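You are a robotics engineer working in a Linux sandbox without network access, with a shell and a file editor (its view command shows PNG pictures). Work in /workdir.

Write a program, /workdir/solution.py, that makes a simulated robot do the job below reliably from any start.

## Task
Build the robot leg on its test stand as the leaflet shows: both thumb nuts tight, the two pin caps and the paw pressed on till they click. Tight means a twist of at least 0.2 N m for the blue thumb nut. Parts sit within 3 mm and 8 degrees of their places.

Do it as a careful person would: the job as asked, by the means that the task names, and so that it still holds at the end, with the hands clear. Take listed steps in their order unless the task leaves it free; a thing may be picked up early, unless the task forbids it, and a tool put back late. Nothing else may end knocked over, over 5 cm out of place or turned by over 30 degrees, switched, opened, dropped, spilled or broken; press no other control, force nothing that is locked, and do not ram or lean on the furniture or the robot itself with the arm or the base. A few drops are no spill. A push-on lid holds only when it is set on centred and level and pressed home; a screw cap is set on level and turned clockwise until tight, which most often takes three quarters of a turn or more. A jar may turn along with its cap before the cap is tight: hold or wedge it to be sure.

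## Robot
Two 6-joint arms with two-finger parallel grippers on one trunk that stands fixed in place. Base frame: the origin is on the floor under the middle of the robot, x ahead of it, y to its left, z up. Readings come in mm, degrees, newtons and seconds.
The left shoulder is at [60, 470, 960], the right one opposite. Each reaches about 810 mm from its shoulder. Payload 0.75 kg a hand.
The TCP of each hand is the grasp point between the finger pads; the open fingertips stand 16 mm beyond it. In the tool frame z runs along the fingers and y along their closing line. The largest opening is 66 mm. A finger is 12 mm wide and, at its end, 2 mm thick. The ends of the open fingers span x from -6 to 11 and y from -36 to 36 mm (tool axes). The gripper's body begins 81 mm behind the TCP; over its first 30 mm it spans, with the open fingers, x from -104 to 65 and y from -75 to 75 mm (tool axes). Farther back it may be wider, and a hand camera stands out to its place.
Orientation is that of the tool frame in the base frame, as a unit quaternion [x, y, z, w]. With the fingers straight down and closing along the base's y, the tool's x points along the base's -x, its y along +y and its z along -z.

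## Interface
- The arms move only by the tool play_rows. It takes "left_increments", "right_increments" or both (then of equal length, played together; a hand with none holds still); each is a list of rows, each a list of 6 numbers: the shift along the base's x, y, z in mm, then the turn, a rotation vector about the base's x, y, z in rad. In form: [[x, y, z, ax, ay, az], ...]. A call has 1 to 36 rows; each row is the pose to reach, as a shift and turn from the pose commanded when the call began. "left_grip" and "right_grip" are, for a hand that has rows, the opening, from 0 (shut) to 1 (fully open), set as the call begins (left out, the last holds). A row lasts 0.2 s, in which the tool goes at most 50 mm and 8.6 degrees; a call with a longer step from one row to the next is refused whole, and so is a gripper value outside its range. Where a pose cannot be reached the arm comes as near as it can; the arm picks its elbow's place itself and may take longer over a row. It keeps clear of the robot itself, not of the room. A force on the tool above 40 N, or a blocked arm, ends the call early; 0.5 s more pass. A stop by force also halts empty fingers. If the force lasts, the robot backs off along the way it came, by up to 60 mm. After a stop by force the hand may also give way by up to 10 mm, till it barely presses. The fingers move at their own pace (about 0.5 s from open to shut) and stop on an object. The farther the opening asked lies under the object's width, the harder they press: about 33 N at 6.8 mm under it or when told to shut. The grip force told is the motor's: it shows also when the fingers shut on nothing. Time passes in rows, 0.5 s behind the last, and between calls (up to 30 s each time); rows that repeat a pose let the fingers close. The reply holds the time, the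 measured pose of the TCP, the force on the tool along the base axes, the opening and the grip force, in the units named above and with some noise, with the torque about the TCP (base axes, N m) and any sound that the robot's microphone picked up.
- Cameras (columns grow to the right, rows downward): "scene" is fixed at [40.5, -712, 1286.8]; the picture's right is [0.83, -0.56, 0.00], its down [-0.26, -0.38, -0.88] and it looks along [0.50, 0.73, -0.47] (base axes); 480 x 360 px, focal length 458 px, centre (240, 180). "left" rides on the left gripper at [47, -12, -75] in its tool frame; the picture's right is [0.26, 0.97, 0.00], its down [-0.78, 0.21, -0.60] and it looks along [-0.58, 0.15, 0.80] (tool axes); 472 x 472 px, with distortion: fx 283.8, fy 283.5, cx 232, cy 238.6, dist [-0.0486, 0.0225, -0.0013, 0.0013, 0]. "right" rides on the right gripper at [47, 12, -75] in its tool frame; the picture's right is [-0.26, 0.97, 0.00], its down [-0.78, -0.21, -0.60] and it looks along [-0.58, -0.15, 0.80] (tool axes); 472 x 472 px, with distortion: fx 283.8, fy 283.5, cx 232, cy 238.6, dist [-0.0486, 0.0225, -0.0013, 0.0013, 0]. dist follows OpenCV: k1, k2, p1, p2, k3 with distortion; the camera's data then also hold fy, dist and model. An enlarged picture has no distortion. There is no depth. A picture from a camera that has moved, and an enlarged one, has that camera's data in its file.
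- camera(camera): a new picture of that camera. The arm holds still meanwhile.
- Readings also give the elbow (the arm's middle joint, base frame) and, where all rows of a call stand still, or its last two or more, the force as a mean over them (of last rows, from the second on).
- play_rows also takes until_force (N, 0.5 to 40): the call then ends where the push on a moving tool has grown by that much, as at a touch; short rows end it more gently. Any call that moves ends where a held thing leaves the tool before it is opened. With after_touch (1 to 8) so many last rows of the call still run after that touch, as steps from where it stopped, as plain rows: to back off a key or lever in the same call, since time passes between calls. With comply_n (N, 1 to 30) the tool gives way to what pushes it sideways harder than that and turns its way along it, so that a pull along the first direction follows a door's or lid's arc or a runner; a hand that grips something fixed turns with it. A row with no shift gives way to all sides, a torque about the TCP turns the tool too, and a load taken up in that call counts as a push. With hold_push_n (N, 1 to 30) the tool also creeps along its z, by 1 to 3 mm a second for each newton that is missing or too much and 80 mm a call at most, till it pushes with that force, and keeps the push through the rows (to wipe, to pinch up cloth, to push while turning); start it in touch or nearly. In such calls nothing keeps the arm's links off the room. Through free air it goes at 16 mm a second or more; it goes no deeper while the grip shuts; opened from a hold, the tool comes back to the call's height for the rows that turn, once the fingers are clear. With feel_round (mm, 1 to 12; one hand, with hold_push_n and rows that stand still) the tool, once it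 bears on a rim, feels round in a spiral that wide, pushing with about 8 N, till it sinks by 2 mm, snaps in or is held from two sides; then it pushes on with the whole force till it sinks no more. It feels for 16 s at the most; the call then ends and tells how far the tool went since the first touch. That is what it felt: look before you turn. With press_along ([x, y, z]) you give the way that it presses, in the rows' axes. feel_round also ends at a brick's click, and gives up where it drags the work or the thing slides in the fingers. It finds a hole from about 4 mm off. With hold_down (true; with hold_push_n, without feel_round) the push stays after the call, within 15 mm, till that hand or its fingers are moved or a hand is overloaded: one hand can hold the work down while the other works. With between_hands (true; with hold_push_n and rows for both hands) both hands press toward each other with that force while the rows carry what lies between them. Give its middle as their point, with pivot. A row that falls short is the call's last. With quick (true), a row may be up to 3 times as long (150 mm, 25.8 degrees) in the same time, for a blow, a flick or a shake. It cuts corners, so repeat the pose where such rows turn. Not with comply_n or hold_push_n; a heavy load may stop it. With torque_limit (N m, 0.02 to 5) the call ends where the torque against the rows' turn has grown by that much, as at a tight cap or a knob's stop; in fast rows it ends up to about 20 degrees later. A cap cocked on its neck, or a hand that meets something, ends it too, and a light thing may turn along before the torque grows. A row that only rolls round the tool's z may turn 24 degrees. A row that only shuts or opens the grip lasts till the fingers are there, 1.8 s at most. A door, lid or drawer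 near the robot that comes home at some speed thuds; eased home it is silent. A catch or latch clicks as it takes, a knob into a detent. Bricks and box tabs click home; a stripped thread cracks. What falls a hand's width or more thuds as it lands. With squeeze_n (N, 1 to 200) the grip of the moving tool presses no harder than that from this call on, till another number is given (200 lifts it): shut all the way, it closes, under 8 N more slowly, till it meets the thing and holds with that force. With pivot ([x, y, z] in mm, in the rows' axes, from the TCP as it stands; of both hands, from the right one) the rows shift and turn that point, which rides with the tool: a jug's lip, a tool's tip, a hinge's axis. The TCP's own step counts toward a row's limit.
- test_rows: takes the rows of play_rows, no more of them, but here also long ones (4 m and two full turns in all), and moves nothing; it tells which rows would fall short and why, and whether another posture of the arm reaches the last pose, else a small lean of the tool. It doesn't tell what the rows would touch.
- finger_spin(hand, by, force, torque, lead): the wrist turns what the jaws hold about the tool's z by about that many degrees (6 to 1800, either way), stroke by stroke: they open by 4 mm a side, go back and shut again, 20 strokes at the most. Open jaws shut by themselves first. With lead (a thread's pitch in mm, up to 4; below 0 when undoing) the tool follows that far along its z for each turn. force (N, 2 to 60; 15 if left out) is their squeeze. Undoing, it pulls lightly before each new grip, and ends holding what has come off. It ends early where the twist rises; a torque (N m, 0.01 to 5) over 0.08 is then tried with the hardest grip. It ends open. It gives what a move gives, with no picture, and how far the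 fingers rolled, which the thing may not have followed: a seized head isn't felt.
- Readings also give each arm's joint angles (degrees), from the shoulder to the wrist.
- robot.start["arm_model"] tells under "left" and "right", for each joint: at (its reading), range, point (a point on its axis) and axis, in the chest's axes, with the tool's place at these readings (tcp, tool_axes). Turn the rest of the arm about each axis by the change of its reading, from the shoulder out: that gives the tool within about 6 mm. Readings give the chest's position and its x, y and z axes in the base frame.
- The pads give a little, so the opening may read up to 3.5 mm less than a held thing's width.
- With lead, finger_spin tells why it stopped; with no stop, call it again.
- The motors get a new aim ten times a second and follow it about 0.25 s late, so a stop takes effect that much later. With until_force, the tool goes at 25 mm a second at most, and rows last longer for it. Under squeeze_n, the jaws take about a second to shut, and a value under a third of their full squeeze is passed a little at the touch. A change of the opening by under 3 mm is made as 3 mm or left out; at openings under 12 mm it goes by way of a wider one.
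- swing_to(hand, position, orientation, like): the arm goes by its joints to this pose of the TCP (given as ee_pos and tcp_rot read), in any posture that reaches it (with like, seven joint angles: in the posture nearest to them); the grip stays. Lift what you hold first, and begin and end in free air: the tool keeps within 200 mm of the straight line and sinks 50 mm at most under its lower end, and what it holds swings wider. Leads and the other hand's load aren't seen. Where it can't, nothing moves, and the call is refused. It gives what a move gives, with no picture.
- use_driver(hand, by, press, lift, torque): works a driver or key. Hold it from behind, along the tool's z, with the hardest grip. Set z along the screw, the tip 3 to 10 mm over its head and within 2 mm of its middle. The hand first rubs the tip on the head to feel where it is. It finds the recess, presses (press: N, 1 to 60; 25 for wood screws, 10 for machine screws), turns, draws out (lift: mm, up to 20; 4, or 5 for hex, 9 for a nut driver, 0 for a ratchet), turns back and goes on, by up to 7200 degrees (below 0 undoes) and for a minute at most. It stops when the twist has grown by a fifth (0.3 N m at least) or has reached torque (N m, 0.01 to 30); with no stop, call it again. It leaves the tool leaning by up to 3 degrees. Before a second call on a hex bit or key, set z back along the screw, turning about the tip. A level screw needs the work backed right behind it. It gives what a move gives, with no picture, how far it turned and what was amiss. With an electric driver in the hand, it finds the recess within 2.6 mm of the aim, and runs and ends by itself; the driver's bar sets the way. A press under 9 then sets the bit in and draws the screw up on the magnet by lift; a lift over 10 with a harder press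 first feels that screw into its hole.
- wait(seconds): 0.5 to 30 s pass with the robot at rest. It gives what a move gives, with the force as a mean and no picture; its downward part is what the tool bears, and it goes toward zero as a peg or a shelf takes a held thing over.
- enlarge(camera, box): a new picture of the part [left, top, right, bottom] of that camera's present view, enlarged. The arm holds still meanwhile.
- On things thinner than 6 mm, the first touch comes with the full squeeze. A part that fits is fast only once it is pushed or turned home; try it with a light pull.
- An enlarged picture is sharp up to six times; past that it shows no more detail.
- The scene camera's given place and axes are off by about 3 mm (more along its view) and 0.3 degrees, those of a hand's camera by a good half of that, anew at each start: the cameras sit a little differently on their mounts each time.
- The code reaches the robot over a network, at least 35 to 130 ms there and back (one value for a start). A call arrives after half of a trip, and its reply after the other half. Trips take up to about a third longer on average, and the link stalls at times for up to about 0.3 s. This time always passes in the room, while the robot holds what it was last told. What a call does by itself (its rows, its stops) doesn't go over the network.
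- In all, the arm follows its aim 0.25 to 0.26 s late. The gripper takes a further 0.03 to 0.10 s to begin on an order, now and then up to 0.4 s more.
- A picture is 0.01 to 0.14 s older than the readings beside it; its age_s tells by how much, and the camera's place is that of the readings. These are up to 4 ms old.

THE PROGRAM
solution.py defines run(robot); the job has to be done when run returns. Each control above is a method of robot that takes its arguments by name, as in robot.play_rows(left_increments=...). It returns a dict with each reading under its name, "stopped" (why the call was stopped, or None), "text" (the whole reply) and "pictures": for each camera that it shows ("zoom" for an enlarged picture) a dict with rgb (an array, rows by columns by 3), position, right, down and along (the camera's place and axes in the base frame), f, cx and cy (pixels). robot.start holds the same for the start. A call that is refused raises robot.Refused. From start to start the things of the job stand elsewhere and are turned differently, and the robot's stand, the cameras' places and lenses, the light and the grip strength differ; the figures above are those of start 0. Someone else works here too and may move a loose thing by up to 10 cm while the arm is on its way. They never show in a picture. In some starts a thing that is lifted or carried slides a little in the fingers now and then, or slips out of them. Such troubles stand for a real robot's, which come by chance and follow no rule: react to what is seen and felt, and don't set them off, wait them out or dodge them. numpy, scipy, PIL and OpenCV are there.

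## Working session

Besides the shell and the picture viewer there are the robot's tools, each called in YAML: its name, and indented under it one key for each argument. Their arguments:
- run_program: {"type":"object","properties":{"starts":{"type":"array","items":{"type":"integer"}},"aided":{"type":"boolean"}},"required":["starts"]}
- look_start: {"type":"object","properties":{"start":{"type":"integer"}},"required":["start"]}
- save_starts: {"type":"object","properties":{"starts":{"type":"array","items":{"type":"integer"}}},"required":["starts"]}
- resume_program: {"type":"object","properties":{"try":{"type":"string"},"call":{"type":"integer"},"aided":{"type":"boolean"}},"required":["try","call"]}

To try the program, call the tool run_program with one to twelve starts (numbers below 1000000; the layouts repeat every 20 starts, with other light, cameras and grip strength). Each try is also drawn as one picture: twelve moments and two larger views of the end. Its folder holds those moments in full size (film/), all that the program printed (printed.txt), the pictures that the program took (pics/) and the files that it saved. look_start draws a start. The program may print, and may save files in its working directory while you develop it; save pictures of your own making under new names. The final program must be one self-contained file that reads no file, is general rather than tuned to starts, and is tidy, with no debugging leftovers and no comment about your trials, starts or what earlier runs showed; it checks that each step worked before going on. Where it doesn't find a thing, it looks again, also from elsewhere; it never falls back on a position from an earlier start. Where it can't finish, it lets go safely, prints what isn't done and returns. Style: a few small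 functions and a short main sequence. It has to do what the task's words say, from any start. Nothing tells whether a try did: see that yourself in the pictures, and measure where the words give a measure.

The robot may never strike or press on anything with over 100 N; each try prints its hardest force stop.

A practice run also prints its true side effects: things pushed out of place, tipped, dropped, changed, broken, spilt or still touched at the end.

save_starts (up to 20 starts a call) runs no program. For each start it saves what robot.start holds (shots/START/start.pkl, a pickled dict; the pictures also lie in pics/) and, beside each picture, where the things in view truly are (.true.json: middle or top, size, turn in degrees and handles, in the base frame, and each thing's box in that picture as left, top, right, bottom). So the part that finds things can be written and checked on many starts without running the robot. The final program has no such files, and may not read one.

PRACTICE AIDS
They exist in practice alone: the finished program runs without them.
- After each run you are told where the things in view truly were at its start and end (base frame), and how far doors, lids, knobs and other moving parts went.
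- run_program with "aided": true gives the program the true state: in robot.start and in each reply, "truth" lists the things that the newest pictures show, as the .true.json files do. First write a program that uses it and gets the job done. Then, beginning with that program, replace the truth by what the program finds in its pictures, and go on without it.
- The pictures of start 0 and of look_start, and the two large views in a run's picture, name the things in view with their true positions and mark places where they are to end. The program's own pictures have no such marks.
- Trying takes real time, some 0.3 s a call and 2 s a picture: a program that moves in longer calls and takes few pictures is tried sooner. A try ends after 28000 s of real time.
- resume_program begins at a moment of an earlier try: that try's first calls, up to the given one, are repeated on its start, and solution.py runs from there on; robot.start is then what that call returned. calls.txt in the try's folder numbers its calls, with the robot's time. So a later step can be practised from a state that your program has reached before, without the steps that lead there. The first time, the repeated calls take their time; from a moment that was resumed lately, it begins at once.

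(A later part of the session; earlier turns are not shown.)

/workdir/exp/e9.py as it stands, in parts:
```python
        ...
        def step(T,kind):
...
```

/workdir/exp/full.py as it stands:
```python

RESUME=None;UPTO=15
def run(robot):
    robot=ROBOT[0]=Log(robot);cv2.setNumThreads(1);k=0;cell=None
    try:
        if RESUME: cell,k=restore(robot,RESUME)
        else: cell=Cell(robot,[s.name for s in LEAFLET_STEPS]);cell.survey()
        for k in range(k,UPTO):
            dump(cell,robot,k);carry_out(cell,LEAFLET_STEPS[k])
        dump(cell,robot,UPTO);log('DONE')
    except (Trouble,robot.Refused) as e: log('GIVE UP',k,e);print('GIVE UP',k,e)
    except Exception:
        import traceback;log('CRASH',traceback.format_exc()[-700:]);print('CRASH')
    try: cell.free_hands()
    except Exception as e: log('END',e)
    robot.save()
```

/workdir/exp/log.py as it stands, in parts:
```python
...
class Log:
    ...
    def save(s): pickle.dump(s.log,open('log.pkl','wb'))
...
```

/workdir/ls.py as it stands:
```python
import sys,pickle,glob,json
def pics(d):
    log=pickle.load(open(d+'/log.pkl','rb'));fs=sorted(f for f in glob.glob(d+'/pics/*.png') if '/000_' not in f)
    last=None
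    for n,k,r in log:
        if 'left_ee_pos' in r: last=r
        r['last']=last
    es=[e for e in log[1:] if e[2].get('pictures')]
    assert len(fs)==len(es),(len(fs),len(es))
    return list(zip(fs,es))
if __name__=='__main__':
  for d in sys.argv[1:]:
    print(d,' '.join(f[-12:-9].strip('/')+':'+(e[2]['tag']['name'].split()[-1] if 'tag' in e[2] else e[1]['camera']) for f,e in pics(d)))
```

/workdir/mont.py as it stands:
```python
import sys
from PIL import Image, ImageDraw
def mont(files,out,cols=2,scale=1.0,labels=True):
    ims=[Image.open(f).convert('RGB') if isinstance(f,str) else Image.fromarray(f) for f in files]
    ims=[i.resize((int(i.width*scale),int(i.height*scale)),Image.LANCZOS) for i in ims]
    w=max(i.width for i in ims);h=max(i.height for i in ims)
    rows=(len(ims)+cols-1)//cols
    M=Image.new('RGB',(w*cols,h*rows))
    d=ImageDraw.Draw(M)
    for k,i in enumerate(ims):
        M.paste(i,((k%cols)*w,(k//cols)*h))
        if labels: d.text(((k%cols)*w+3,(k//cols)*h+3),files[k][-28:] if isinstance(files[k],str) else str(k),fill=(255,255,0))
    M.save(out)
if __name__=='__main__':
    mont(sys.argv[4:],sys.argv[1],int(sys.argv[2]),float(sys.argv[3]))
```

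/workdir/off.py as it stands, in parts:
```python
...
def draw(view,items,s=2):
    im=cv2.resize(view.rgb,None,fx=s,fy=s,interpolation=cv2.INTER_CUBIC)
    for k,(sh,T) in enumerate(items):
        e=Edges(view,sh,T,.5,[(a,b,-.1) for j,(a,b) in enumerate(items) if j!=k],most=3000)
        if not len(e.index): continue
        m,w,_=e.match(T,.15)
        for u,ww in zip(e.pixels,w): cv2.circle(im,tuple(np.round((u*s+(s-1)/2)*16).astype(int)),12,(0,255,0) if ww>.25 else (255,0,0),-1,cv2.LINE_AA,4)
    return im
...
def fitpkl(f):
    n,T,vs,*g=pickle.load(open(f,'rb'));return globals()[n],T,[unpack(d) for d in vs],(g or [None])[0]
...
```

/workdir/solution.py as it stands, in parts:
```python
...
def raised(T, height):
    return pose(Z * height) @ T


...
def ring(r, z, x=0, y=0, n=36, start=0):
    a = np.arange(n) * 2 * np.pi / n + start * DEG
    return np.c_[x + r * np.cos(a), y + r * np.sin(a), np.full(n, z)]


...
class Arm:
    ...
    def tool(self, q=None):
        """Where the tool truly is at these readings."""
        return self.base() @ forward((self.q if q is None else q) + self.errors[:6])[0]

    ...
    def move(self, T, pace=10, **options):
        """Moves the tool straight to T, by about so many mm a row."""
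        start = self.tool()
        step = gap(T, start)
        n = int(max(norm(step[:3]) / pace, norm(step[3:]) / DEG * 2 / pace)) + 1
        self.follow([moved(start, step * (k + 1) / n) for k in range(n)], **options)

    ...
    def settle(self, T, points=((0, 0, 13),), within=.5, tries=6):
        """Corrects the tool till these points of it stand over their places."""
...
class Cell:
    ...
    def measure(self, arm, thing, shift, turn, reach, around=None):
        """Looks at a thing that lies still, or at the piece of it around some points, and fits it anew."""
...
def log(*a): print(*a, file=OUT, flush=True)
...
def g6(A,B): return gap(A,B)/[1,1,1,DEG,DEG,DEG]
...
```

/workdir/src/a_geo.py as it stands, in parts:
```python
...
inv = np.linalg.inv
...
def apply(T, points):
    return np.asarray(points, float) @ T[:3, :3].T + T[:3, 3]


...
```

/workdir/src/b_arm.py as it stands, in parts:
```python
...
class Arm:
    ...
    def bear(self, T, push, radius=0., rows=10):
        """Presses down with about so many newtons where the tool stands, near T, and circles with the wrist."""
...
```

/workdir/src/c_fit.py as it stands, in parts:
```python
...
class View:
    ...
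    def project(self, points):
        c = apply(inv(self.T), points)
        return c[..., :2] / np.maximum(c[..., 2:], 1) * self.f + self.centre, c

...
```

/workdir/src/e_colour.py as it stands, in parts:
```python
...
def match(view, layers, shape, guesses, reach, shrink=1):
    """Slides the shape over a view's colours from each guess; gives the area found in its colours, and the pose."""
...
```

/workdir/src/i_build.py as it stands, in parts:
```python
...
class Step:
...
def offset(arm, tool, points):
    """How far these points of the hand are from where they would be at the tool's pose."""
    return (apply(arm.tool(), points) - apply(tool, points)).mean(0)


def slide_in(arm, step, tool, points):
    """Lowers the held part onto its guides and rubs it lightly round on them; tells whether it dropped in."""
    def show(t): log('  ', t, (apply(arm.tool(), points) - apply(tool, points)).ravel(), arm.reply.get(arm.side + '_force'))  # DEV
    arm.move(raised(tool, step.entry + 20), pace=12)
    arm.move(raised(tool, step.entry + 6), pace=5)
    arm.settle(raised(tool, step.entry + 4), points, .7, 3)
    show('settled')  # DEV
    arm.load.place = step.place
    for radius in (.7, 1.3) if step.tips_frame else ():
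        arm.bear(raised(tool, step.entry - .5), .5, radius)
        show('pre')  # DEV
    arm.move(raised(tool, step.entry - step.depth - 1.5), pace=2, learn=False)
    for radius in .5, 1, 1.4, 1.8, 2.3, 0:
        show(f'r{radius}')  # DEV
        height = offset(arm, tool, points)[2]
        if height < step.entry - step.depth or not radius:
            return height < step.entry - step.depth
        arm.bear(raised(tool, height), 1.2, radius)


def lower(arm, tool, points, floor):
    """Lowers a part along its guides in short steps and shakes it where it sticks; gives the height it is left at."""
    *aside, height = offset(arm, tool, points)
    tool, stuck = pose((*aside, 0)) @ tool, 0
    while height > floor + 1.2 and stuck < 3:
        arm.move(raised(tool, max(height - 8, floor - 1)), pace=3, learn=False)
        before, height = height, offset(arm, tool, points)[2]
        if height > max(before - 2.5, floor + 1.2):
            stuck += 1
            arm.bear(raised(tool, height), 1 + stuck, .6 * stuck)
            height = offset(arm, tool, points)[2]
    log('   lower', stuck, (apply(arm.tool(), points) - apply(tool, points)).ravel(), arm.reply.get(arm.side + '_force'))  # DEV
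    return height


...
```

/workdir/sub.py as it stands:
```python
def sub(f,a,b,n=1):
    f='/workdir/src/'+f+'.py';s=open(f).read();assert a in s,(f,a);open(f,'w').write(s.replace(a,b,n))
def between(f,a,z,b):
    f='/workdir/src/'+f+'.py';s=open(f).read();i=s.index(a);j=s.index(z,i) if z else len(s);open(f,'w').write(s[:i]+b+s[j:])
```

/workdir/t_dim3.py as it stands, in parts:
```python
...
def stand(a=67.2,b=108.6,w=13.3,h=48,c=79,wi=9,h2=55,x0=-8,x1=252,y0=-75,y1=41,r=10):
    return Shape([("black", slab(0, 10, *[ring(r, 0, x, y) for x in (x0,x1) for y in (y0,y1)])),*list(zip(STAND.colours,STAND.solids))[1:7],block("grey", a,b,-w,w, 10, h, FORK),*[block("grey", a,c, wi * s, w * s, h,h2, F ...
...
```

```bash
cd /workdir; grep -n "STATE\|TROUBLE\|NOT SEATED" runs/037_start105/out.txt | ./sq 100 | tr '\n' ';'; echo; ./sh 037_start105 2 3 | ./sq 130 | head -48
```

```text
32:STATE 0 call 157 t 927 cpu 275;47:STATE 1 call 195 t 968 cpu 284;74:STATE 2 call 260 t 1086 cpu 309;117:TROUBLE the crank does not find its guides;138:STATE 3 call 396 t 1273 cpu 340;157:STATE 4 call 440 t 1324 cpu 350;170:TROUBLE the right arm stopped: stopped in row 6 (right hand): the held thing left the tool; the ;190:STATE 5 call 528 t 1433 cpu 379;210:STATE 6 call 567 t 1481 cpu 389;228:STATE 7 call 603 t 1521 cpu 394;271:STATE 8 call 710 t 1642 cpu 417;288:STATE 9 call 743 t 1673 cpu 420;303:TROUBLE the stand is not where it was;323:STATE 10 call 844 t 1771 cpu 448;348:STATE 11 call 913 t 1836 cpu 462;363:STATE 12 call 944 t 1861 cpu 468;421:STATE 13 call 1174 t 2198 cpu 503;444:STATE 14 call 1308 t 2414 cpu 514;462:STATE 15 call 1343 t 2453 cpu 519;
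STATE 2 call 260 t 1086 cpu 309
route crank [inf 2.4 2.4 2.4 2.3 2.3 2.3 2.3 2.3 2.3 2.3 2.4 2.4] [.4 inf] [0 0 1 367.8 1.7 740]
#31 measure crank .6 324 [.5 -.1 .3 -.1 .2 0]
 at grip right [-.6 .4 1.5 0 .3 -.1] tilt 0 [15.3 .6 8.5]
 shut 17.6 19 33.3 [-.4 .5 1.2]
#32 in hand crank .69 /.79 277 [-.1 .8 -0 -.2 .2 -.7] 17.6
 down [.5 1.1 2.5 .4 -.2 .1]
#33 identify crank .74 [371.7 3.3 750] 0
route crank [.6] [.4 inf] [-0 0 1 530.3 171.6 795]
#34 measure crank .59 324 [-.2 0 .6 -.1 -0 -.1]
 at grip left [.1 .3 1.3 .1 .1 0] tilt 0 [15.3 .6 8.5]
 shut 17.6 19 33.3 [.5 .3 1.1]
#35 in hand crank .68 /.74 278 [.6 -1 .1 -0 -0 -1] 17.6
#36 in hand crank .68 /.74 278 [0 -0 -0 -0 0 -0] 17.6
#37 measure servo .46 477 [.9 -.9 .3 -0 0 .2]
 guides [.9 -.9 .3] rise 0 tilt 0
 settled [-.2 .3 12.1] [2.2, -.4, 1.4]
 r0.5 [-.5 -.7 7.1] [-5.4, 3.7, 5.8]
 r1 [-.1 -.9 7] [1.8, -1.5, 6.3]
 r1.4 [.5 -.9 7] [.2, -1.1, 6]
 r1.8 [1.1 -.7 6.9] [1, -1.4, 4.8]
 r2.3 [.3 .3 7.1] [-4.6, 2.8, 3.4]
 r0 [1.5 -.1 7] [1.2, -.1, 4.7]
#38 in hand crank .68 /.74 278 [-0 -0 -0 .1 0 -.1] 17.6
#39 measure servo .46 482 [1.1 -1.1 .4 -0 0 .4]
 guides [1.1 -1.1 .4] rise 0 tilt 0
 settled [.7 .8 11.8] [-6.2, 5, -.5]
 r0.5 [-.7 -.3 7.1] [-.4, 1.1, 4.7]
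 r1 [.9 -.7 7.1] [-2.5, .7, 1.5]
 r1.4 [.4 -.7 6.8] [.5, -.1, 4.4]
 r1.8 [.3 -1 6.9] [.7, .3, 3.6]
 r2.3 [-1 -.1 6.8] [1.3, -1.1, 5.3]
 r0 [1.7 .8 6.9] [-2.2, 1.3, 2.1]
#40 in hand crank .67 /.74 278 [0 -0 -0 0 0 -.1] 17.6
#41 measure servo .46 475 [1 -1.1 .3 -0 0 .4]
 guides [1.1 -1 .3] rise 0 tilt 0
 settled [-1.3 .7 10.2] [-4.6, 1.9, 1.6]
 r0.5 [-.6 -.3 6.8] [-2.8, 1.4, 5]
 r1 [.1 -.2 7] [.8, -1.2, 8]
 r1.4 [1.1 -.5 7.1] [-2.9, 1.4, 2]
 r1.8 [.2 .1 7] [.7, -.8, 4.9]
 r2.3 [.2 0 7.1] [-3.4, 2, 3.1]
 r0 [1.4 0 7.2] [-.5, .2, 3.3]
TROUBLE the crank does not find its guides
 down [.4 -.3 .2 0 .1 -.3]
 stand .61 781 [-.2 .6 .1]
#42 identify crank .74 [379.9 -2.3 750.2] 0
route crank [.6] [.4 inf] [0 0 1 530.2 172.2 795]
```

```bash
cd /workdir; ./sh 037_start105 2 3 | ./sq 130 | sed -n 49,70p; cat > t14.py <<'E'
from off import *
ims=[]
for n in 37,46:
    sh,T,V,_=fitpkl(f'runs/037_start105/fit{n:03d}.pkl');v=V[0]
    v.rgb=np.uint8(255*(v.rgb/255)**.7);u=v.project(apply(T,(10,0,40)))[0]*4;x,y=(u-[240,240]).astype(int).clip(0)
    ims.append(cv2.resize(draw(v,[(sh,T)],4)[y:y+480,x:x+480],(400,400)))
sh,T,V,_=fitpkl(f'runs/037_start105/fit036.pkl');ims.append(cv2.resize(draw(V[0],[(sh,T)],2),(400,400),interpolation=cv2.INTER_AREA))
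Image.fromarray(np.hstack(ims)).save('v/a.png')
E
python t14.py
```

```text
#43 measure crank .58 322 [-0 .3 .2 -0 0 -0]
 at grip left [-.5 .8 .3 -0 -.1 -.3] tilt 0 [15.3 .6 8.5]
 shut 17.5 19 33.2 [-.5 1 -0]
#44 in hand crank .68 /.74 279 [.2 -1.1 -.2 .2 -.1 1] 17.5
#45 in hand crank .69 /.74 279 [0 -0 -.1 -0 0 -0] 17.5
#46 measure servo .48 483 [.6 -1.7 -.1 -0 0 .2]
 guides [.7 -1.7 -.1] rise 0 tilt 0
 settled [.7 -0 13.1] [7, -4, -.7]
 r0.5 [-.5 .6 7.5] [.8, 1.5, 8.8]
 r1 [.3 .2 7.5] [-5.7, 3.9, 2.4]
 r1.4 [-.1 .6 7.7] [-4.5, 3.1, 4.9]
 r1.8 [.2 .6 7.3] [-2.3, 2.2, 4.5]
 r2.3 [-2.7 3.8 1.3] [-6.5, 4.8, 1]
 lower 0 [0 0 1.3] [-6.5, 4.8, 1]
 stand .27 419 [.1 -.4 0]
#47 inspect crank .69 /.74 [-.9 .6 -1.3] [0 -.2 -.1] TRUE [-1 -1 0]
STATE 3 call 396 t 1273 cpu 340
```

View /workdir/v/a.png

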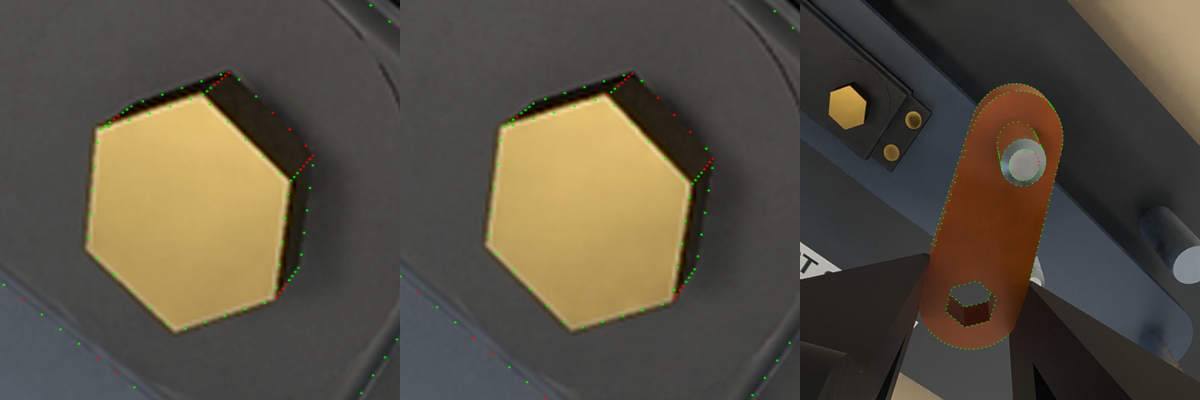

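```bash
cd /workdir; cat > stat.py_ <<'E'
E
rm stat.py_; cat > t17.py <<'E'
import glob,re,sys,numpy as np,collections
N='frame servo crank bearing shin bearing2 rod cap cap spacer spacer cover nut nut paw'.split()
S=collections.defaultdict(list)
for d in sorted(glob.glob('runs/'+sys.argv[1]+'_start*')):
    k=0;cur=None;L=open(d+'/out.txt').read().split('\n')
    for i,l in enumerate(L):
        m=re.match(r'STATE (\d+)',l)
        if m:k=int(m[1])
        m=re.match(r'\s+r([\d.]+) \[(.*?)\]',l)
        if m and not re.match(r'\s+r[\d.]+ \[',L[i+1]):
            v=np.array(m[2].split(),float).reshape(-1,3).mean(0);S[N[k]].append((float(m[1]),np.hypot(*v[:2]),d.split('start')[1]))
for n,v in S.items():
    c=collections.Counter(r for r,_,_ in v);print(n,len(v),[c[r] for r in(.5,1,1.4,1.8,2.3,0)],'off',np.percentile([o for r,o,_ in v],[50,90]).round(1),'last:',' '.join(s for r,_,s in v if r==0))
E
python t17.py '03[3-7]'
```

```text
frame 17 [13, 3, 1, 0, 0, 0] off [1.  1.5] last: 
servo 16 [11, 3, 1, 0, 0, 1] off [0.9 1.9] last: 105
crank 18 [3, 6, 4, 1, 1, 3] off [1.5 3. ] last: 105 105 105
bearing 16 [4, 3, 5, 1, 0, 3] off [1.2 2. ] last: 84 84 92
shin 14 [8, 4, 1, 0, 1, 0] off [0.8 1.9] last: 
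bearing2 17 [6, 3, 4, 1, 0, 3] off [1.1 2.7] last: 92 92 92
rod 14 [5, 3, 5, 1, 0, 0] off [1.3 2.2] last: 
cap 28 [12, 10, 4, 0, 0, 2] off [1.3 2.1] last: 105 106
spacer 26 [13, 6, 2, 3, 2, 0] off [1. 2.] last: 
cover 18 [8, 5, 4, 1, 0, 0] off [1.1 1.7] last: 
nut 26 [9, 7, 6, 1, 0, 3] off [1.1 1.9] last: 105 105 106
paw 12 [2, 4, 4, 0, 1, 1] off [1.4 2.2] last: 109
```

```bash
cd /workdir; cat mk; cat > exp/probe.py <<'E'
_slide=slide_in;_aim=aim;CELL=[None]
def aim(cell,arm,step):
    CELL[0]=cell;r=_aim(cell,arm,step);log('  vantage',g6(arm.tool(),r[0]),arm.q,arm.way);return r
def slide_in(arm,step,tool,points):
    cell=CELL[0]
    def probe(t):
        for g,pt in zip(step.guides,apply(cell.stand.T,step.points)):
            log('PROBE',t,g6(arm.tool(),tool),arm.way);cell.measure(arm,cell.built.get(g,cell.stand),(2,2,1),(.1,.1,.5),4,ring(30,pt[2]-12,*pt[:2],8))
    arm.move(raised(tool, step.entry + 20), pace=12);probe('high')
    arm.move(raised(tool, step.entry + 6), pace=5);arm.settle(raised(tool, step.entry + 4), points, .7, 3);probe('settled')
    r=_slide(arm,step,tool,points);probe('after');return r
E
sed -i "s#^RESUME=.*#RESUME='/workdir/runs/037_start105/state2.pkl';UPTO=3#" exp/full.py; ./mk full; cat exp/probe.py >> solution.py
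```

```text
#!/bin/sh
cat src/*.py exp/log.py exp/$1.py > solution.py; python -c "import ast;ast.parse(open('solution.py').read())"
```

resume_program:
  try: "037_start105"
  call: 260

```text
start 105: the program ran to its end; ended at 1204 s after 192 calls; force stops 0; side effects: none; picture: runs/038_start105/film.png
truly, at the start (base frame, mm): leg test stand middle [505.0, 104.0, 782.0], turned -89.0 degrees; dark thigh frame middle [406.0, 431.0, 776.0], turned -100.0 degrees; purple knee servo middle [368.0, -187.0, 773.0], turned 176.0 degrees; orange crank middle [428.0, -260.0, 761.0], turned 0.0 degrees; small knee bearing middle [351.0, -59.0, 743.0], turned 138.0 degrees; small knee bearing middle [474.0, -105.0, 754.0], turned 26.0 degrees; pale shin middle [593.0, 395.0, 765.0], turned -60.0 degrees; orange link rod middle [463.0, 420.0, 762.0], turned -100.0 degrees; aluminium spacer middle [553.0, -48.0, 747.0], turned -176.0 degrees; aluminium spacer middle [563.0, -256.0, 761.0], turned -40.0 degrees; white thigh cover middle [519.0, 411.0, 762.0], turned -100.0 degrees; white pin cap middle [523.0, -205.0, 756.0], turned 176.0 degrees; white pin cap middle [549.0, -301.0, 756.0], turned -56.0 degrees; blue thumb nut middle [673.0, -144.0, 747.0], turned 72.0 degrees; blue thumb nut middle [659.0, -259.0, 747.0], turned -19.0 degrees; black rubber paw middle [483.0, -330.0, 755.0], turned 27.0 degrees
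truly, at the end (base frame, mm): leg test stand middle [505.0, 104.0, 782.0], turned -89.0 degrees; dark thigh frame middle [521.0, 142.0, 795.0], turned -89.0 degrees; purple knee servo middle [520.0, 184.0, 781.0], turned -88.0 degrees; orange crank middle [531.0, 179.0, 805.0], turned -89.0 degrees; small knee bearing middle [351.0, -59.0, 743.0], turned 138.0 degrees; small knee bearing middle [474.0, -105.0, 754.0], turned 26.0 degrees; pale shin middle [593.0, 395.0, 765.0], turned -60.0 degrees; orange link rod middle [463.0, 420.0, 762.0], turned -100.0 degrees; aluminium spacer middle [553.0, -48.0, 747.0], turned -176.0 degrees; aluminium spacer middle [563.0, -256.0, 761.0], turned -40.0 degrees; white thigh cover middle [519.0, 411.0, 762.0], turned -100.0 degrees; white pin cap middle [523.0, -205.0, 756.0], turned 176.0 degrees; white pin cap middle [549.0, -301.0, 756.0], turned -56.0 degrees; blue thumb nut middle [673.0, -144.0, 747.0], turned 72.0 degrees; blue thumb nut middle [659.0, -259.0, 747.0], turned -19.0 degrees; black rubber paw middle [483.0, -330.0, 755.0], turned 27.0 degrees
Trying again: the crank does not find its guides.
```

```bash
cd /workdir; ./sq 130 < runs/038_start105/out.txt | sed -n '9,60p'
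```

```text
route crank .6 [] 0 [.3 inf] [-0 0 1] [541.6 176.5 805.5]
#4 measure crank .59 323 [0 .3 .8 0 .2 .1]
 at grip left [.8 -.4 1.1 0 -0 -0] tilt 0 [15.3 .6 8.5]
 shut 17.5 19 32.8 [.1 -1.2 1.2]
#5 in hand crank .66 /.76 275 [.4 -1 0 0 -.4 1.6] 17.5
#6 in hand crank .69 /.76 274 [0 -0 -0 -.1 -0 0] 17.5
#7 measure servo .59 372 [.8 -.8 .3 -0 0 .2]
 guides [.9 -.8 .3] rise 0 tilt 0
 vantage [-1.6 -34.7 50.1 -.3 -.3 .1] [-34.2 54.6 38.8 -2.5 90.3 119.2] [1 1 -1 -1 1 1]
PROBE high [-1.2 1.6 26.3 .1 .2 0] [1 -1 1 -1 -1 1]
#8 measure servo .52 156 [.1 .2 -.4 -0 -0 .2]
PROBE settled [.1 -.3 12.8 0 -.2 -.1] [-1 1 -1 -1 1 -1]
#9 measure servo .51 152 [-.1 .4 -.2 0 0 .2]
 settled [.1 .6 9.5] [7.9, -3.9, -1.5]
 r0.5 [.9 -.9 7.2] [-.3, 1.5, 5.6]
 r1 [.2 -.4 7.2] [3.3, -2.2, 4.9]
 r1.4 [1 -.2 7] [-3.3, 1.9, 1.7]
 r1.8 [-.4 .4 6.9] [1.2, -1.1, 6.6]
 r2.3 [1.4 .1 7.2] [-4.6, 3.5, .1]
 r0 [-.1 1.5 5.9] [2.9, -.4, 4.7]
PROBE after [-.1 1.5 5.9 .1 -0 .1] [-1 1 1 -1 -1 1]
#10 measure servo .49 160 [.8 -.2 -.5 0 0 .3]
#11 in hand crank .69 /.76 275 [0 .1 0 -.1 -0 -.1] 17.8
#12 measure servo .59 377 [1.5 -1.5 .1 -0 0 .3]
 guides [1.6 -1.5 .1] rise 0 tilt 0
 vantage [-.5 -33.5 50 -.5 -.3 .4] [-34 55.1 37.9 -2.7 90.7 119.3] [-1 1 -1 -1 1 1]
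PROBE high [-1.1 -.5 26.5 -0 .1 -.2] [1 -1 1 1 -1 1]
#13 measure servo .52 163 [.1 -0 -.2 0 0 .3]
PROBE settled [.2 -.5 12.5 -0 0 .1] [1 1 -1 -1 1 1]
#14 measure servo .51 150 [.8 -.7 -.4 0 0 .3]
 settled [.3 -.2 13.3] [.9, -.7, .8]
 r0.5 [1.2 -.8 7.4] [.4, .5, 7.6]
 r1 [-1.6 .7 7.4] [-5.2, 3.8, 4.1]
 r1.4 [.2 -.1 7.3] [-.9, .4, 4.4]
 r1.8 [.6 -.5 7.1] [5.5, -2.5, 7.4]
 r2.3 [-.5 .3 7.3] [-5.2, 3.8, 5.1]
 r0 [1.6 0 7.5] [0, .1, 5]
PROBE after [1.6 .1 7.5 -.2 -.1 .2] [1 1 1 -1 -1 1]
#15 measure servo .49 148 [.4 -.3 -.3 0 0 .2]
#16 in hand crank .7 /.76 275 [0 0 -0 -0 .1 -.1] 17.8
#17 measure servo .59 378 [1.5 -1.4 .2 -0 0 .2]
 guides [1.6 -1.4 .2] rise 0 tilt 0
 vantage [.1 -32.4 49.1 -.2 -.3 .2] [-33.9 55.3 37.7 -2.5 90.9 119.6] [-1 1 -1 1 1 1]
PROBE high [-.5 .4 24.3 .3 .5 .1] [1 -1 1 1 -1 1]
#18 measure servo .52 155 [.7 -.4 -.4 0 0 .1]
PROBE settled [-.5 -.1 12.9 .3 .4 -.1] [1 1 1 1 -1 1]
#19 measure servo .52 151 [.5 -.3 -.3 0 0 .2]
 settled [-.3 -.6 12.4] [6.4, -4.3, -1.1]
 r0.5 [.1 -1 7.1] [-3.1, 0, 4.1]
 r1 [1.7 -.6 7] [5.9, -3.8, 5.5]
 r1.4 [.9 -.4 7.2] [.5, .4, 5.1]
 r1.8 [.8 -1.4 7.3] [-3.4, 1.7, 1.2]
```

```bash
cd /workdir; cat > e.py <<'E'
from sub import *
between('i_build','    for radius in .5, 1, 1.4, 1.8, 2.3, 0:','def lower(','''    heights = []
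    for radius in .5, 1, 1.4, 1.8, 2.3, 2.8, 2.1, 1.6, 1.2, .7, 0:
        heights.append(offset(arm, tool, points)[2])
        if step.entry - step.depth < heights[-1] < np.median(heights) - .7:
            show('caught')  # DEV
            arm.bear(arm.tool(), 2.5, .5)
        show(f'r{radius}')  # DEV
        height = offset(arm, tool, points)[2]
        if height < step.entry - step.depth or not radius:
            return height < step.entry - step.depth
        arm.bear(raised(tool, height), 1.2, radius)


''')
sub('i_build',"    show('settled')  # DEV\n","    show('settled'); PROBE(arm, step)  # DEV\n")
E
python e.py; cat >> exp/log.py <<'E'
CELL=[None]
def PROBE(arm,step):
    cell=CELL[0];out=[];n=[]
    for g,pt in zip(step.guides,apply(cell.stand.T,step.points)):
        th=cell.built.get(g,cell.stand);f=cell.measure(arm,th,(1.5,1.5,.5),(.1,.1,.5),3,ring(42 if th is cell.stand else 30,pt[2]-12,*pt[:2],8));out.append(apply(f.T@inv(th.T),pt)-pt);n+=[f.score,f.count]
    log('  PROBE',np.ravel(out).round(2).tolist(),np.round(n,2).tolist(),arm.tool()[:2,0].round(2).tolist(),arm.way)
E
sed -i "s#^RESUME=.*#RESUME=None;UPTO=15#; s#        for k in range(k,UPTO):#        CELL[0]=cell\n&#" exp/full.py; ./mk full
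```

```text
(no output)
```

run_program:
  starts: [133,125,101,129,119,122]
  aided: true

```text
start 133: the program ran to its end; ended at 3822 s after 1410 calls; force stops 0; side effects: none; picture: runs/039_start133/film.png
truly, at the start (base frame, mm): leg test stand middle [545.0, 35.0, 782.0], turned -168.0 degrees; dark thigh frame middle [448.0, 350.0, 776.0], turned -95.0 degrees; purple knee servo middle [511.0, -253.0, 773.0], turned 34.0 degrees; orange crank middle [395.0, -278.0, 756.0], turned -116.0 degrees; small knee bearing middle [590.0, -212.0, 754.0], turned 174.0 degrees; small knee bearing middle [471.0, -121.0, 754.0], turned -96.0 degrees; pale shin middle [636.0, 330.0, 765.0], turned -55.0 degrees; orange link rod middle [505.0, 344.0, 762.0], turned -95.0 degrees; aluminium spacer middle [574.0, -129.0, 761.0], turned 84.0 degrees; aluminium spacer middle [572.0, -257.0, 761.0], turned 151.0 degrees; white thigh cover middle [561.0, 340.0, 762.0], turned -95.0 degrees; white pin cap middle [386.0, -154.0, 745.0], turned 158.0 degrees; white pin cap middle [622.0, -384.0, 745.0], turned 96.0 degrees; blue thumb nut middle [653.0, -201.0, 758.0], turned 78.0 degrees; blue thumb nut middle [640.0, -245.0, 758.0], turned -90.0 degrees; black rubber paw middle [517.0, -366.0, 760.0], turned -101.0 degrees
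truly, at the end (base frame, mm): leg test stand middle [547.0, 36.0, 782.0], turned -168.0 degrees; dark thigh frame middle [588.0, 28.0, 795.0], turned -168.0 degrees; purple knee servo middle [628.0, 37.0, 781.0], turned -168.0 degrees; pale shin middle [468.0, 25.0, 802.0], turned -168.0 degrees; orange link rod middle [580.0, 1.0, 806.0], turned -168.0 degrees; white thigh cover middle [588.0, 28.0, 809.0], turned -168.0 degrees; white pin cap middle [523.0, -11.0, 815.0], turned 119.0 degrees; white pin cap middle [636.0, 13.0, 815.0], turned -135.0 degrees; blue thumb nut middle [670.0, 46.0, 819.0], turned 151.0 degrees; blue thumb nut middle [565.0, 23.0, 819.0], turned -45.0 degrees; black rubber paw middle [418.0, 58.0, 812.0], turned 92.0 degrees

start 125: the program ran to its end; ended at 3249 s after 1234 calls; force stops 0; side effects: none; picture: runs/039_start125/film.png
truly, at the start (base frame, mm): leg test stand middle [505.0, 104.0, 782.0], turned -89.0 degrees; dark thigh frame middle [406.0, 431.0, 776.0], turned -100.0 degrees; purple knee servo middle [368.0, -187.0, 773.0], turned 176.0 degrees; orange crank middle [428.0, -260.0, 761.0], turned 0.0 degrees; small knee bearing middle [351.0, -59.0, 743.0], turned 138.0 degrees; small knee bearing middle [474.0, -105.0, 754.0], turned 26.0 degrees; pale shin middle [592.0, 395.0, 765.0], turned -60.0 degrees; orange link rod middle [463.0, 420.0, 762.0], turned -100.0 degrees; aluminium spacer middle [553.0, -48.0, 747.0], turned -176.0 degrees; aluminium spacer middle [563.0, -256.0, 761.0], turned -40.0 degrees; white thigh cover middle [518.0, 411.0, 762.0], turned -100.0 degrees; white pin cap middle [523.0, -205.0, 756.0], turned 176.0 degrees; white pin cap middle [549.0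, -301.0, 756.0], turned -56.0 degrees; blue thumb nut middle [673.0, -144.0, 747.0], turned 72.0 degrees; blue thumb nut middle [659.0, -259.0, 747.0], turned -19.0 degrees; black rubber paw middle [483.0, -330.0, 755.0], turned 27.0 degrees
truly, at the end (base frame, mm): leg test stand middle [504.0, 105.0, 782.0], turned -88.0 degrees; dark thigh frame middle [520.0, 145.0, 795.0], turned -88.0 degrees; purple knee servo middle [518.0, 186.0, 781.0], turned -88.0 degrees; orange crank middle [529.0, 182.0, 805.0], turned -86.0 degrees; small knee bearing middle [522.0, 61.0, 789.0], turned 92.0 degrees; pale shin middle [503.0, 26.0, 802.0], turned -87.0 degrees; orange link rod middle [545.0, 132.0, 806.0], turned -88.0 degrees; aluminium spacer middle [520.0, 121.0, 796.0], turned -111.0 degrees; white thigh cover middle [520.0, 144.0, 809.0], turned -88.0 degrees; white pin cap middle [548.0, 75.0, 815.0], turned -109.0 degrees; black rubber paw middle [462.0, -18.0, 812.0], turned 155.0 degrees; leg frame board middle [507.0, 413.0, 753.0], turned -100.0 degrees
Trying again: the crank is not where it was.

start 101: the program ran to its end; ended at 2598 s after 980 calls; force stops 0; side effects: none; picture: runs/039_start101/film.png
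truly, at the start (base frame, mm): leg test stand middle [477.0, 41.0, 782.0], turned -1.0 degrees; dark thigh frame middle [348.0, 420.0, 776.0], turned -94.0 degrees; purple knee servo middle [385.0, -98.0, 773.0], turned -143.0 degrees; orange crank middle [475.0, -144.0, 761.0], turned -58.0 degrees; small knee bearing middle [491.0, -213.0, 754.0], turned 115.0 degrees; small knee bearing middle [304.0, -62.0, 743.0], turned 165.0 degrees; pale shin middle [537.0, 403.0, 765.0], turned -54.0 degrees; orange link rod middle [406.0, 415.0, 762.0], turned -94.0 degrees; aluminium spacer middle [318.0, -249.0, 761.0], turned -108.0 degrees; aluminium spacer middle [470.0, -96.0, 761.0], turned 89.0 degrees; white thigh cover middle [462.0, 411.0, 762.0], turned -94.0 degrees; white pin cap middle [357.0, -172.0, 756.0], turned 108.0 degrees; white pin cap middle [319.0, -285.0, 756.0], turned -19.0 degrees; blue thumb nut middle [610.0, -64.0, 747.0], turned -162.0 degrees; blue thumb nut middle [562.0, -189.0, 758.0], turned -102.0 degrees; black rubber paw middle [495.0, -290.0, 760.0], turned 139.0 degrees
truly, at the end (base frame, mm): leg test stand middle [477.0, 41.0, 782.0], turned -1.0 degrees; dark thigh frame middle [438.0, 59.0, 795.0], turned -1.0 degrees; purple knee servo middle [397.0, 60.0, 781.0], turned -1.0 degrees; orange crank middle [402.0, 71.0, 805.0], turned 1.0 degrees; small knee bearing middle [522.0, 57.0, 800.0], turned 149.0 degrees; pale shin middle [556.0, 35.0, 802.0], turned 0.0 degrees; orange link rod middle [452.0, 83.0, 806.0], turned -1.0 degrees; aluminium spacer middle [355.0, 61.0, 796.0], turned 127.0 degrees; aluminium spacer middle [462.0, 58.0, 796.0], turned 45.0 degrees; white thigh cover middle [439.0, 58.0, 809.0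], turned -2.0 degrees; white pin cap middle [510.0, 82.0, 815.0], turned -19.0 degrees; white pin cap middle [395.0, 85.0, 815.0], turned -145.0 degrees; blue thumb nut middle [355.0, 60.0, 819.0], turned -178.0 degrees; blue thumb nut middle [462.0, 58.0, 819.0], turned -57.0 degrees; black rubber paw middle [598.0, -8.0, 812.0], turned -107.0 degrees; leg frame board middle [450.0, 412.0, 753.0], turned -94.0 degrees

start 129: the program ran to its end; ended at 2735 s after 1014 calls; force stops 0; side effects: none; picture: runs/039_start129/film.png
truly, at the start (base frame, mm): leg test stand middle [437.0, 15.0, 782.0], turned -1.0 degrees; dark thigh frame middle [350.0, 388.0, 776.0], turned -99.0 degrees; purple knee servo middle [410.0, -179.0, 773.0], turned -81.0 degrees; orange crank middle [328.0, -279.0, 761.0], turned 85.0 degrees; small knee bearing middle [470.0, -280.0, 754.0], turned 135.0 degrees; small knee bearing middle [302.0, -231.0, 743.0], turned -29.0 degrees; pale shin middle [537.0, 356.0, 765.0], turned -59.0 degrees; orange link rod middle [407.0, 379.0, 762.0], turned -99.0 degrees; aluminium spacer middle [513.0, -237.0, 761.0], turned -101.0 degrees; aluminium spacer middle [506.0, -276.0, 761.0], turned -87.0 degrees; white thigh cover middle [462.0, 370.0, 762.0], turned -99.0 degrees; white pin cap middle [408.0, -86.0, 745.0], turned -31.0 degrees; white pin cap middle [513.0, -383.0, 745.0], turned 124.0 degrees; blue thumb nut middle [538.0, -132.0, 758.0], turned 112.0 degrees; blue thumb nut middle [522.0, -334.0, 758.0], turned 32.0 degrees; black rubber paw middle [345.0, -340.0, 760.0], turned -153.0 degrees
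truly, at the end (base frame, mm): leg test stand middle [437.0, 15.0, 782.0], turned -1.0 degrees; dark thigh frame middle [398.0, 33.0, 795.0], turned -1.0 degrees; purple knee servo middle [357.0, 35.0, 781.0], turned -1.0 degrees; small knee bearing middle [482.0, 32.0, 800.0], turned -150.0 degrees; pale shin middle [515.0, 10.0, 802.0], turned 0.0 degrees; orange link rod middle [412.0, 58.0, 806.0], turned -1.0 degrees; aluminium spacer middle [315.0, 35.0, 796.0], turned -27.0 degrees; white thigh cover middle [398.0, 33.0, 809.0], turned -1.0 degrees; white pin cap middle [469.0, 57.0, 815.0], turned 59.0 degrees; white pin cap middle [355.0, 60.0, 815.0], turned 122.0 degrees; blue thumb nut middle [422.0, 33.0, 819.0], turned 88.0 degrees; blue thumb nut middle [315.0, 35.0, 819.0], turned -26.0 degrees; black rubber paw middle [557.0, -33.0, 812.0], turned 63.0 degrees; leg frame board middle [450.0, 372.0, 753.0], turned -99.0 degrees

start 119: the program ran to its end; ended at 3209 s after 1198 calls; force stops 0; side effects: none; picture: runs/039_start119/film.png
truly, at the start (base frame, mm): leg test stand middle [439.0, 69.0, 782.0], turned -167.0 degrees; dark thigh frame middle [353.0, 346.0, 776.0], turned -90.0 degrees; purple knee servo middle [409.0, -79.0, 765.0], turned 89.0 degrees; orange crank middle [369.0, -272.0, 761.0], turned -76.0 degrees; small knee bearing middle [294.0, -146.0, 743.0], turned -46.0 degrees; small knee bearing middle [509.0, -183.0, 754.0], turned 91.0 degrees; pale shin middle [543.0, 343.0, 765.0], turned -50.0 degrees; orange link rod middle [411.0, 345.0, 762.0], turned -90.0 degrees; aluminium spacer middle [423.0, -310.0, 761.0], turned 59.0 degrees; aluminium spacer middle [497.0, -125.0, 761.0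], turned -108.0 degrees; white thigh cover middle [467.0, 346.0, 762.0], turned -90.0 degrees; white pin cap middle [460.0, -183.0, 756.0], turned 119.0 degrees; white pin cap middle [574.0, -376.0, 748.0], turned -2.0 degrees; blue thumb nut middle [630.0, -191.0, 747.0], turned -43.0 degrees; blue thumb nut middle [624.0, -259.0, 747.0], turned 163.0 degrees; black rubber paw middle [342.0, -347.0, 760.0], turned -71.0 degrees
truly, at the end (base frame, mm): leg test stand middle [439.0, 69.0, 782.0], turned -167.0 degrees; dark thigh frame middle [480.0, 60.0, 795.0], turned -167.0 degrees; purple knee servo middle [520.0, 70.0, 781.0], turned -168.0 degrees; orange crank middle [517.0, 58.0, 805.0], turned -168.0 degrees; small knee bearing middle [398.0, 42.0, 800.0], turned 163.0 degrees; pale shin middle [359.0, 56.0, 802.0], turned -167.0 degrees; orange link rod middle [471.0, 33.0, 806.0], turned -167.0 degrees; aluminium spacer middle [457.0, 55.0, 796.0], turned -70.0 degrees; aluminium spacer middle [562.0, 79.0, 796.0], turned -170.0 degrees; white thigh cover middle [480.0, 60.0, 809.0], turned -167.0 degrees; white pin cap middle [527.0, 46.0, 815.0], turned -146.0 degrees; white pin cap middle [415.0, 21.0, 815.0], turned -156.0 degrees; blue thumb nut middle [561.0, 79.0, 819.0], turned -29.0 degrees; blue thumb nut middle [457.0, 55.0, 819.0], turned 37.0 degrees; black rubber paw middle [308.0, 88.0, 812.0], turned 116.0 degrees; leg frame board middle [455.0, 345.0, 753.0], turned -90.0 degrees

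start 122: the program ran to its end; ended at 3510 s after 1305 calls; force stops 0; side effects: none; picture: runs/039_start122/film.png
truly, at the start (base frame, mm): leg test stand middle [469.0, 107.0, 782.0], turned -42.0 degrees; dark thigh frame middle [406.0, 435.0, 776.0], turned -97.0 degrees; purple knee servo middle [375.0, -156.0, 773.0], turned 160.0 degrees; orange crank middle [478.0, -230.0, 761.0], turned -8.0 degrees; small knee bearing middle [557.0, -130.0, 754.0], turned 56.0 degrees; small knee bearing middle [470.0, -72.0, 754.0], turned -118.0 degrees; pale shin middle [594.0, 410.0, 765.0], turned -57.0 degrees; orange link rod middle [463.0, 427.0, 762.0], turned -97.0 degrees; aluminium spacer middle [351.0, -201.0, 750.0], turned -53.0 degrees; aluminium spacer middle [376.0, -238.0, 761.0], turned 100.0 degrees; white thigh cover middle [519.0, 421.0, 762.0], turned -97.0 degrees; white pin cap middle [504.0, -163.0, 756.0], turned 49.0 degrees; white pin cap middle [341.0, -293.0, 745.0], turned -89.0 degrees; blue thumb nut middle [660.0, -115.0, 747.0], turned -135.0 degrees; blue thumb nut middle [571.0, -258.0, 758.0], turned -85.0 degrees; black rubber paw middle [422.0, -327.0, 756.0], turned -143.0 degrees
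truly, at the end (base frame, mm): leg test stand middle [466.0, 109.0, 782.0], turned -41.0 degrees; dark thigh frame middle [448.0, 147.0, 795.0], turned -41.0 degrees; purple knee servo middle [416.0, 175.0, 781.0], turned -41.0 degrees; orange crank middle [428.0, 179.0, 805.0], turned -43.0 degrees; pale shin middle [522.0, 53.0, 802.0], turned -42.0 degrees; orange link rod middle [476.0, 157.0, 806.0], turned -41.0 degrees; aluminium spacer middle [465.0, 131.0, 796.0], turned 26.0 degrees; aluminium spacer middle [385.0, 202.0, 796.0], turned 103.0 degrees; white thigh cover middle [448.0, 147.0, 809.0], turned -41.0 degrees; white pin cap middle [432.0, 195.0, 815.0], turned 80.0 degrees; white pin cap middle [519.0, 119.0, 815.0], turned -34.0 degrees; blue thumb nut middle [385.0, 202.0, 819.0], turned 54.0 degrees; blue thumb nut middle [466.0, 132.0, 819.0], turned -162.0 degrees; black rubber paw middle [525.0, -7.0, 812.0], turned 20.0 degrees; leg frame board middle [507.0, 422.0, 753.0], turned -97.0 degrees
Trying again: the fingers missed the bearing.
Trying again: no way to grip the nut as it lay.
Trying again: the left arm stopped: stopped in row 36 (left hand): the held thing left the tool; the commanded pose is now the measured one.
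```

```bash
cd /workdir; python t17.py 039; cat > t18.py <<'E'
import glob,re,sys,numpy as np,collections
np.set_printoptions(precision=2,suppress=True)
N='frame servo crank bearing shin bearing2 rod cap cap spacer spacer cover nut nut paw'.split()
R=[]
for d in sorted(glob.glob('runs/'+sys.argv[1]+'_start*')):
    k=0;L=open(d+'/out.txt').read().split('\n')
    for i,l in enumerate(L):
        m=re.match(r'STATE (\d+)',l)
        if m:k=int(m[1])
        m=re.match(r'\s+guides \[(.*?)\]',l)
        if m:g=np.array(m[1].split(),float).reshape(-1,3).mean(0)
        m=re.match(r'\s+PROBE (\[.*?\]) (\[.*?\]) (\[.*?\])',l)
        if m:p=np.array(eval(m[1])).reshape(-1,3).mean(0);q=np.array(eval(m[2])).reshape(-1,2).min(0);x=np.array(eval(m[3]))
        m=re.match(r'\s+r([\d.]+) \[(.*?)\]',l)
        if m and not re.match(r'\s+(r[\d.]+|caught) \[',L[i+1]) and float(m[1]):
            v=np.array(m[2].split(),float).reshape(-1,3).mean(0);x=x/np.hypot(*x);M=np.array([x,[-x[1],x[0]]])
            R.append((N[k],M@(p-g)[:2],M@v[:2],q,float(m[1])))
for n in [None]+list(dict.fromkeys(N)):
    r=[a for a in R if n in(None,a[0])];c,v=np.array([a[1] for a in r]),np.array([a[2] for a in r])
    print(n,len(r),'corr mean',c.mean(0),'rms',np.sqrt((c**2).mean(0)),'seat mean',v.mean(0),'rms',np.sqrt((v**2).mean(0)),'after',np.sqrt(((v-c)**2).mean(0)),'slope',(c*v).sum(0)/(c*c).sum(0),'q',np.median([a[3] for a in r],0))
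E
python t18.py 039; grep -n "STATE\|TROUBLE\|NOT SEATED\|DONE" runs/039_start125/out.txt | ./sq 60 | tr '\n' ';'; grep "inspect nut" runs/039_start125/out.txt | ./sq 100
```

```text
frame 6 [4, 1, 1, 0, 0, 0] off [1.  1.2] last: 
servo 6 [4, 1, 1, 0, 0, 0] off [1.5 2.5] last: 
crank 7 [2, 3, 1, 1, 0, 0] off [0.7 1.8] last: 
bearing 7 [3, 2, 2, 0, 0, 0] off [1.5 2.1] last: 
shin 6 [6, 0, 0, 0, 0, 0] off [0.6 0.7] last: 
bearing2 8 [4, 4, 0, 0, 0, 0] off [1.4 2.6] last: 
rod 6 [1, 1, 3, 0, 1, 0] off [1.8 2.5] last: 
cap 12 [4, 6, 0, 0, 1, 0] off [0.9 1.6] last: 
spacer 12 [8, 3, 1, 0, 0, 0] off [0.8 1.5] last: 
cover 6 [4, 2, 0, 0, 0, 0] off [0.7 1.5] last: 
nut 13 [3, 5, 2, 0, 0, 0] off [1.  1.8] last: 
paw 9 [3, 3, 2, 0, 0, 1] off [0.9 3. ] last: 119
None 90 corr mean [0.02 0.01] rms [0.37 0.45] seat mean [-0.21  0.14] rms [0.86 0.99] after [0.98 0.94] slope [-0.31  0.75] q [ 0.52 46.5 ]
frame 6 corr mean [ 0.05 -0.12] rms [0.22 0.2 ] seat mean [ 0.51 -0.15] rms [0.68 0.72] after [0.67 0.65] slope [0.67 1.82] q [ 0.69 60.5 ]
servo 6 corr mean [-0.22  0.03] rms [0.4  0.27] seat mean [-0.    0.32] rms [0.77 1.57] after [0.72 1.49] slope [0.77 2.  ] q [ 0.32 20.  ]
crank 6 corr mean [ 0.17 -0.08] rms [0.33 0.54] seat mean [-0.05 -0.63] rms [0.57 1.1 ] after [0.66 0.68] slope [-0.04  1.76] q [  0.48 170.5 ]
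bearing 6 corr mean [0.05 0.14] rms [0.15 0.22] seat mean [-0.89  0.09] rms [1.15 0.98] after [1.27 0.96] slope [-5.88  0.87] q [ 0.52 48.5 ]
shin 6 corr mean [-0.07 -0.03] rms [0.29 0.27] seat mean [-0.22  0.21] rms [0.4  0.38] after [0.45 0.46] slope [0.22 0.03] q [0. 0.]
bearing2 6 corr mean [-0.03 -0.  ] rms [0.28 0.18] seat mean [0.08 0.01] rms [1.18 1.  ] after [1.11 0.91] slope [1.49 3.1 ] q [  0.52 161.  ]
rod 6 corr mean [0.14 0.12] rms [0.27 0.33] seat mean [-0.54  0.63] rms [1.1  1.59] after [1.26 1.5 ] slope [-2.14  1.77] q [0. 0.]
cap 12 corr mean [0.09 0.03] rms [0.53 0.74] seat mean [-0.62  0.17] rms [0.96 0.6 ] after [1.21 0.93] slope [-0.45  0.05] q [ 0.42 41.  ]
spacer 12 corr mean [0.04 0.18] rms [0.29 0.5 ] seat mean [-0.05  0.14] rms [0.6  0.92] after [0.67 0.73] slope [-0.02  1.1 ] q [ 0.59 80.  ]
cover 6 corr mean [ 0.17 -0.03] rms [0.4  0.18] seat mean [0.24 0.08] rms [0.51 0.85] after [0.74 0.78] slope [-0.4   2.19] q [ 0.56 16.5 ]
nut 12 corr mean [-0.05  0.01] rms [0.19 0.26] seat mean [-0.13  0.43] rms [0.59 1.08] after [0.51 1.01] slope [1.82 1.68] q [ 0.67 59.5 ]
paw 6 corr mean [-0.15 -0.34] rms [0.73 0.74] seat mean [-0.64  0.06] rms [1.48 0.73] after [1.9  0.78] slope [-0.82  0.43] q [ 0.4 34. ]
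38:STATE 0 call 154 t 871 cpu 292;56:STATE 1 call 190 t 906 cpu 299;81:STATE 2 call 252 t 981 cpu 322;106:STATE 3 call 305 t 1040 cpu 337;126:STATE 4 call 348 t 1084 cpu 346;155:STATE 5 call 414 t 1161 cpu 371;175:STATE 6 call 457 t 1209 cpu 380;183:TROUBLE the crank is not where it was;209:STATE 7 call 541 t 1311 cpu 408;234:STATE 8 call 601 t 1371 cpu 420;256:STATE 9 call 696 t 1461 cpu 437;279:STATE 10 call 756 t 1517 cpu 452;302:STATE 11 call 819 t 1580 cpu 467;320:STATE 12 call 853 t 1603 cpu 471;359:STATE 13 call 1048 t 1888 cpu 490;383:STATE 14 call 1195 t 2184 cpu 498;402:STATE 15 call 1231 t 2220 cpu 501;403:DONE;#137 inspect nut .53 /.60 [.6 .2 5.1] [.3 -.2 -.1] TRUE [0 -1 6]
#138 inspect nut .48 /.60 [.3 .2 -.6] [.3 -0 -.1] TRUE [0 -1 0]
#139 inspect nut .48 /.60 [.5 .2 -.9] [.4 -.1 -0] TRUE [0 -1 0]
#145 inspect nut .53 /.60 [-.1 -.3 5.3] [-.4 .2 -0] TRUE [0 0 6]
#146 inspect nut .49 /.60 [-.4 -.2 -.8] [-.2 .4 -.2] TRUE [0 1 0]
#147 inspect nut .51 /.60 [-0 -.3 -.6] [-.4 .2 -0] TRUE [0 1 0]
```

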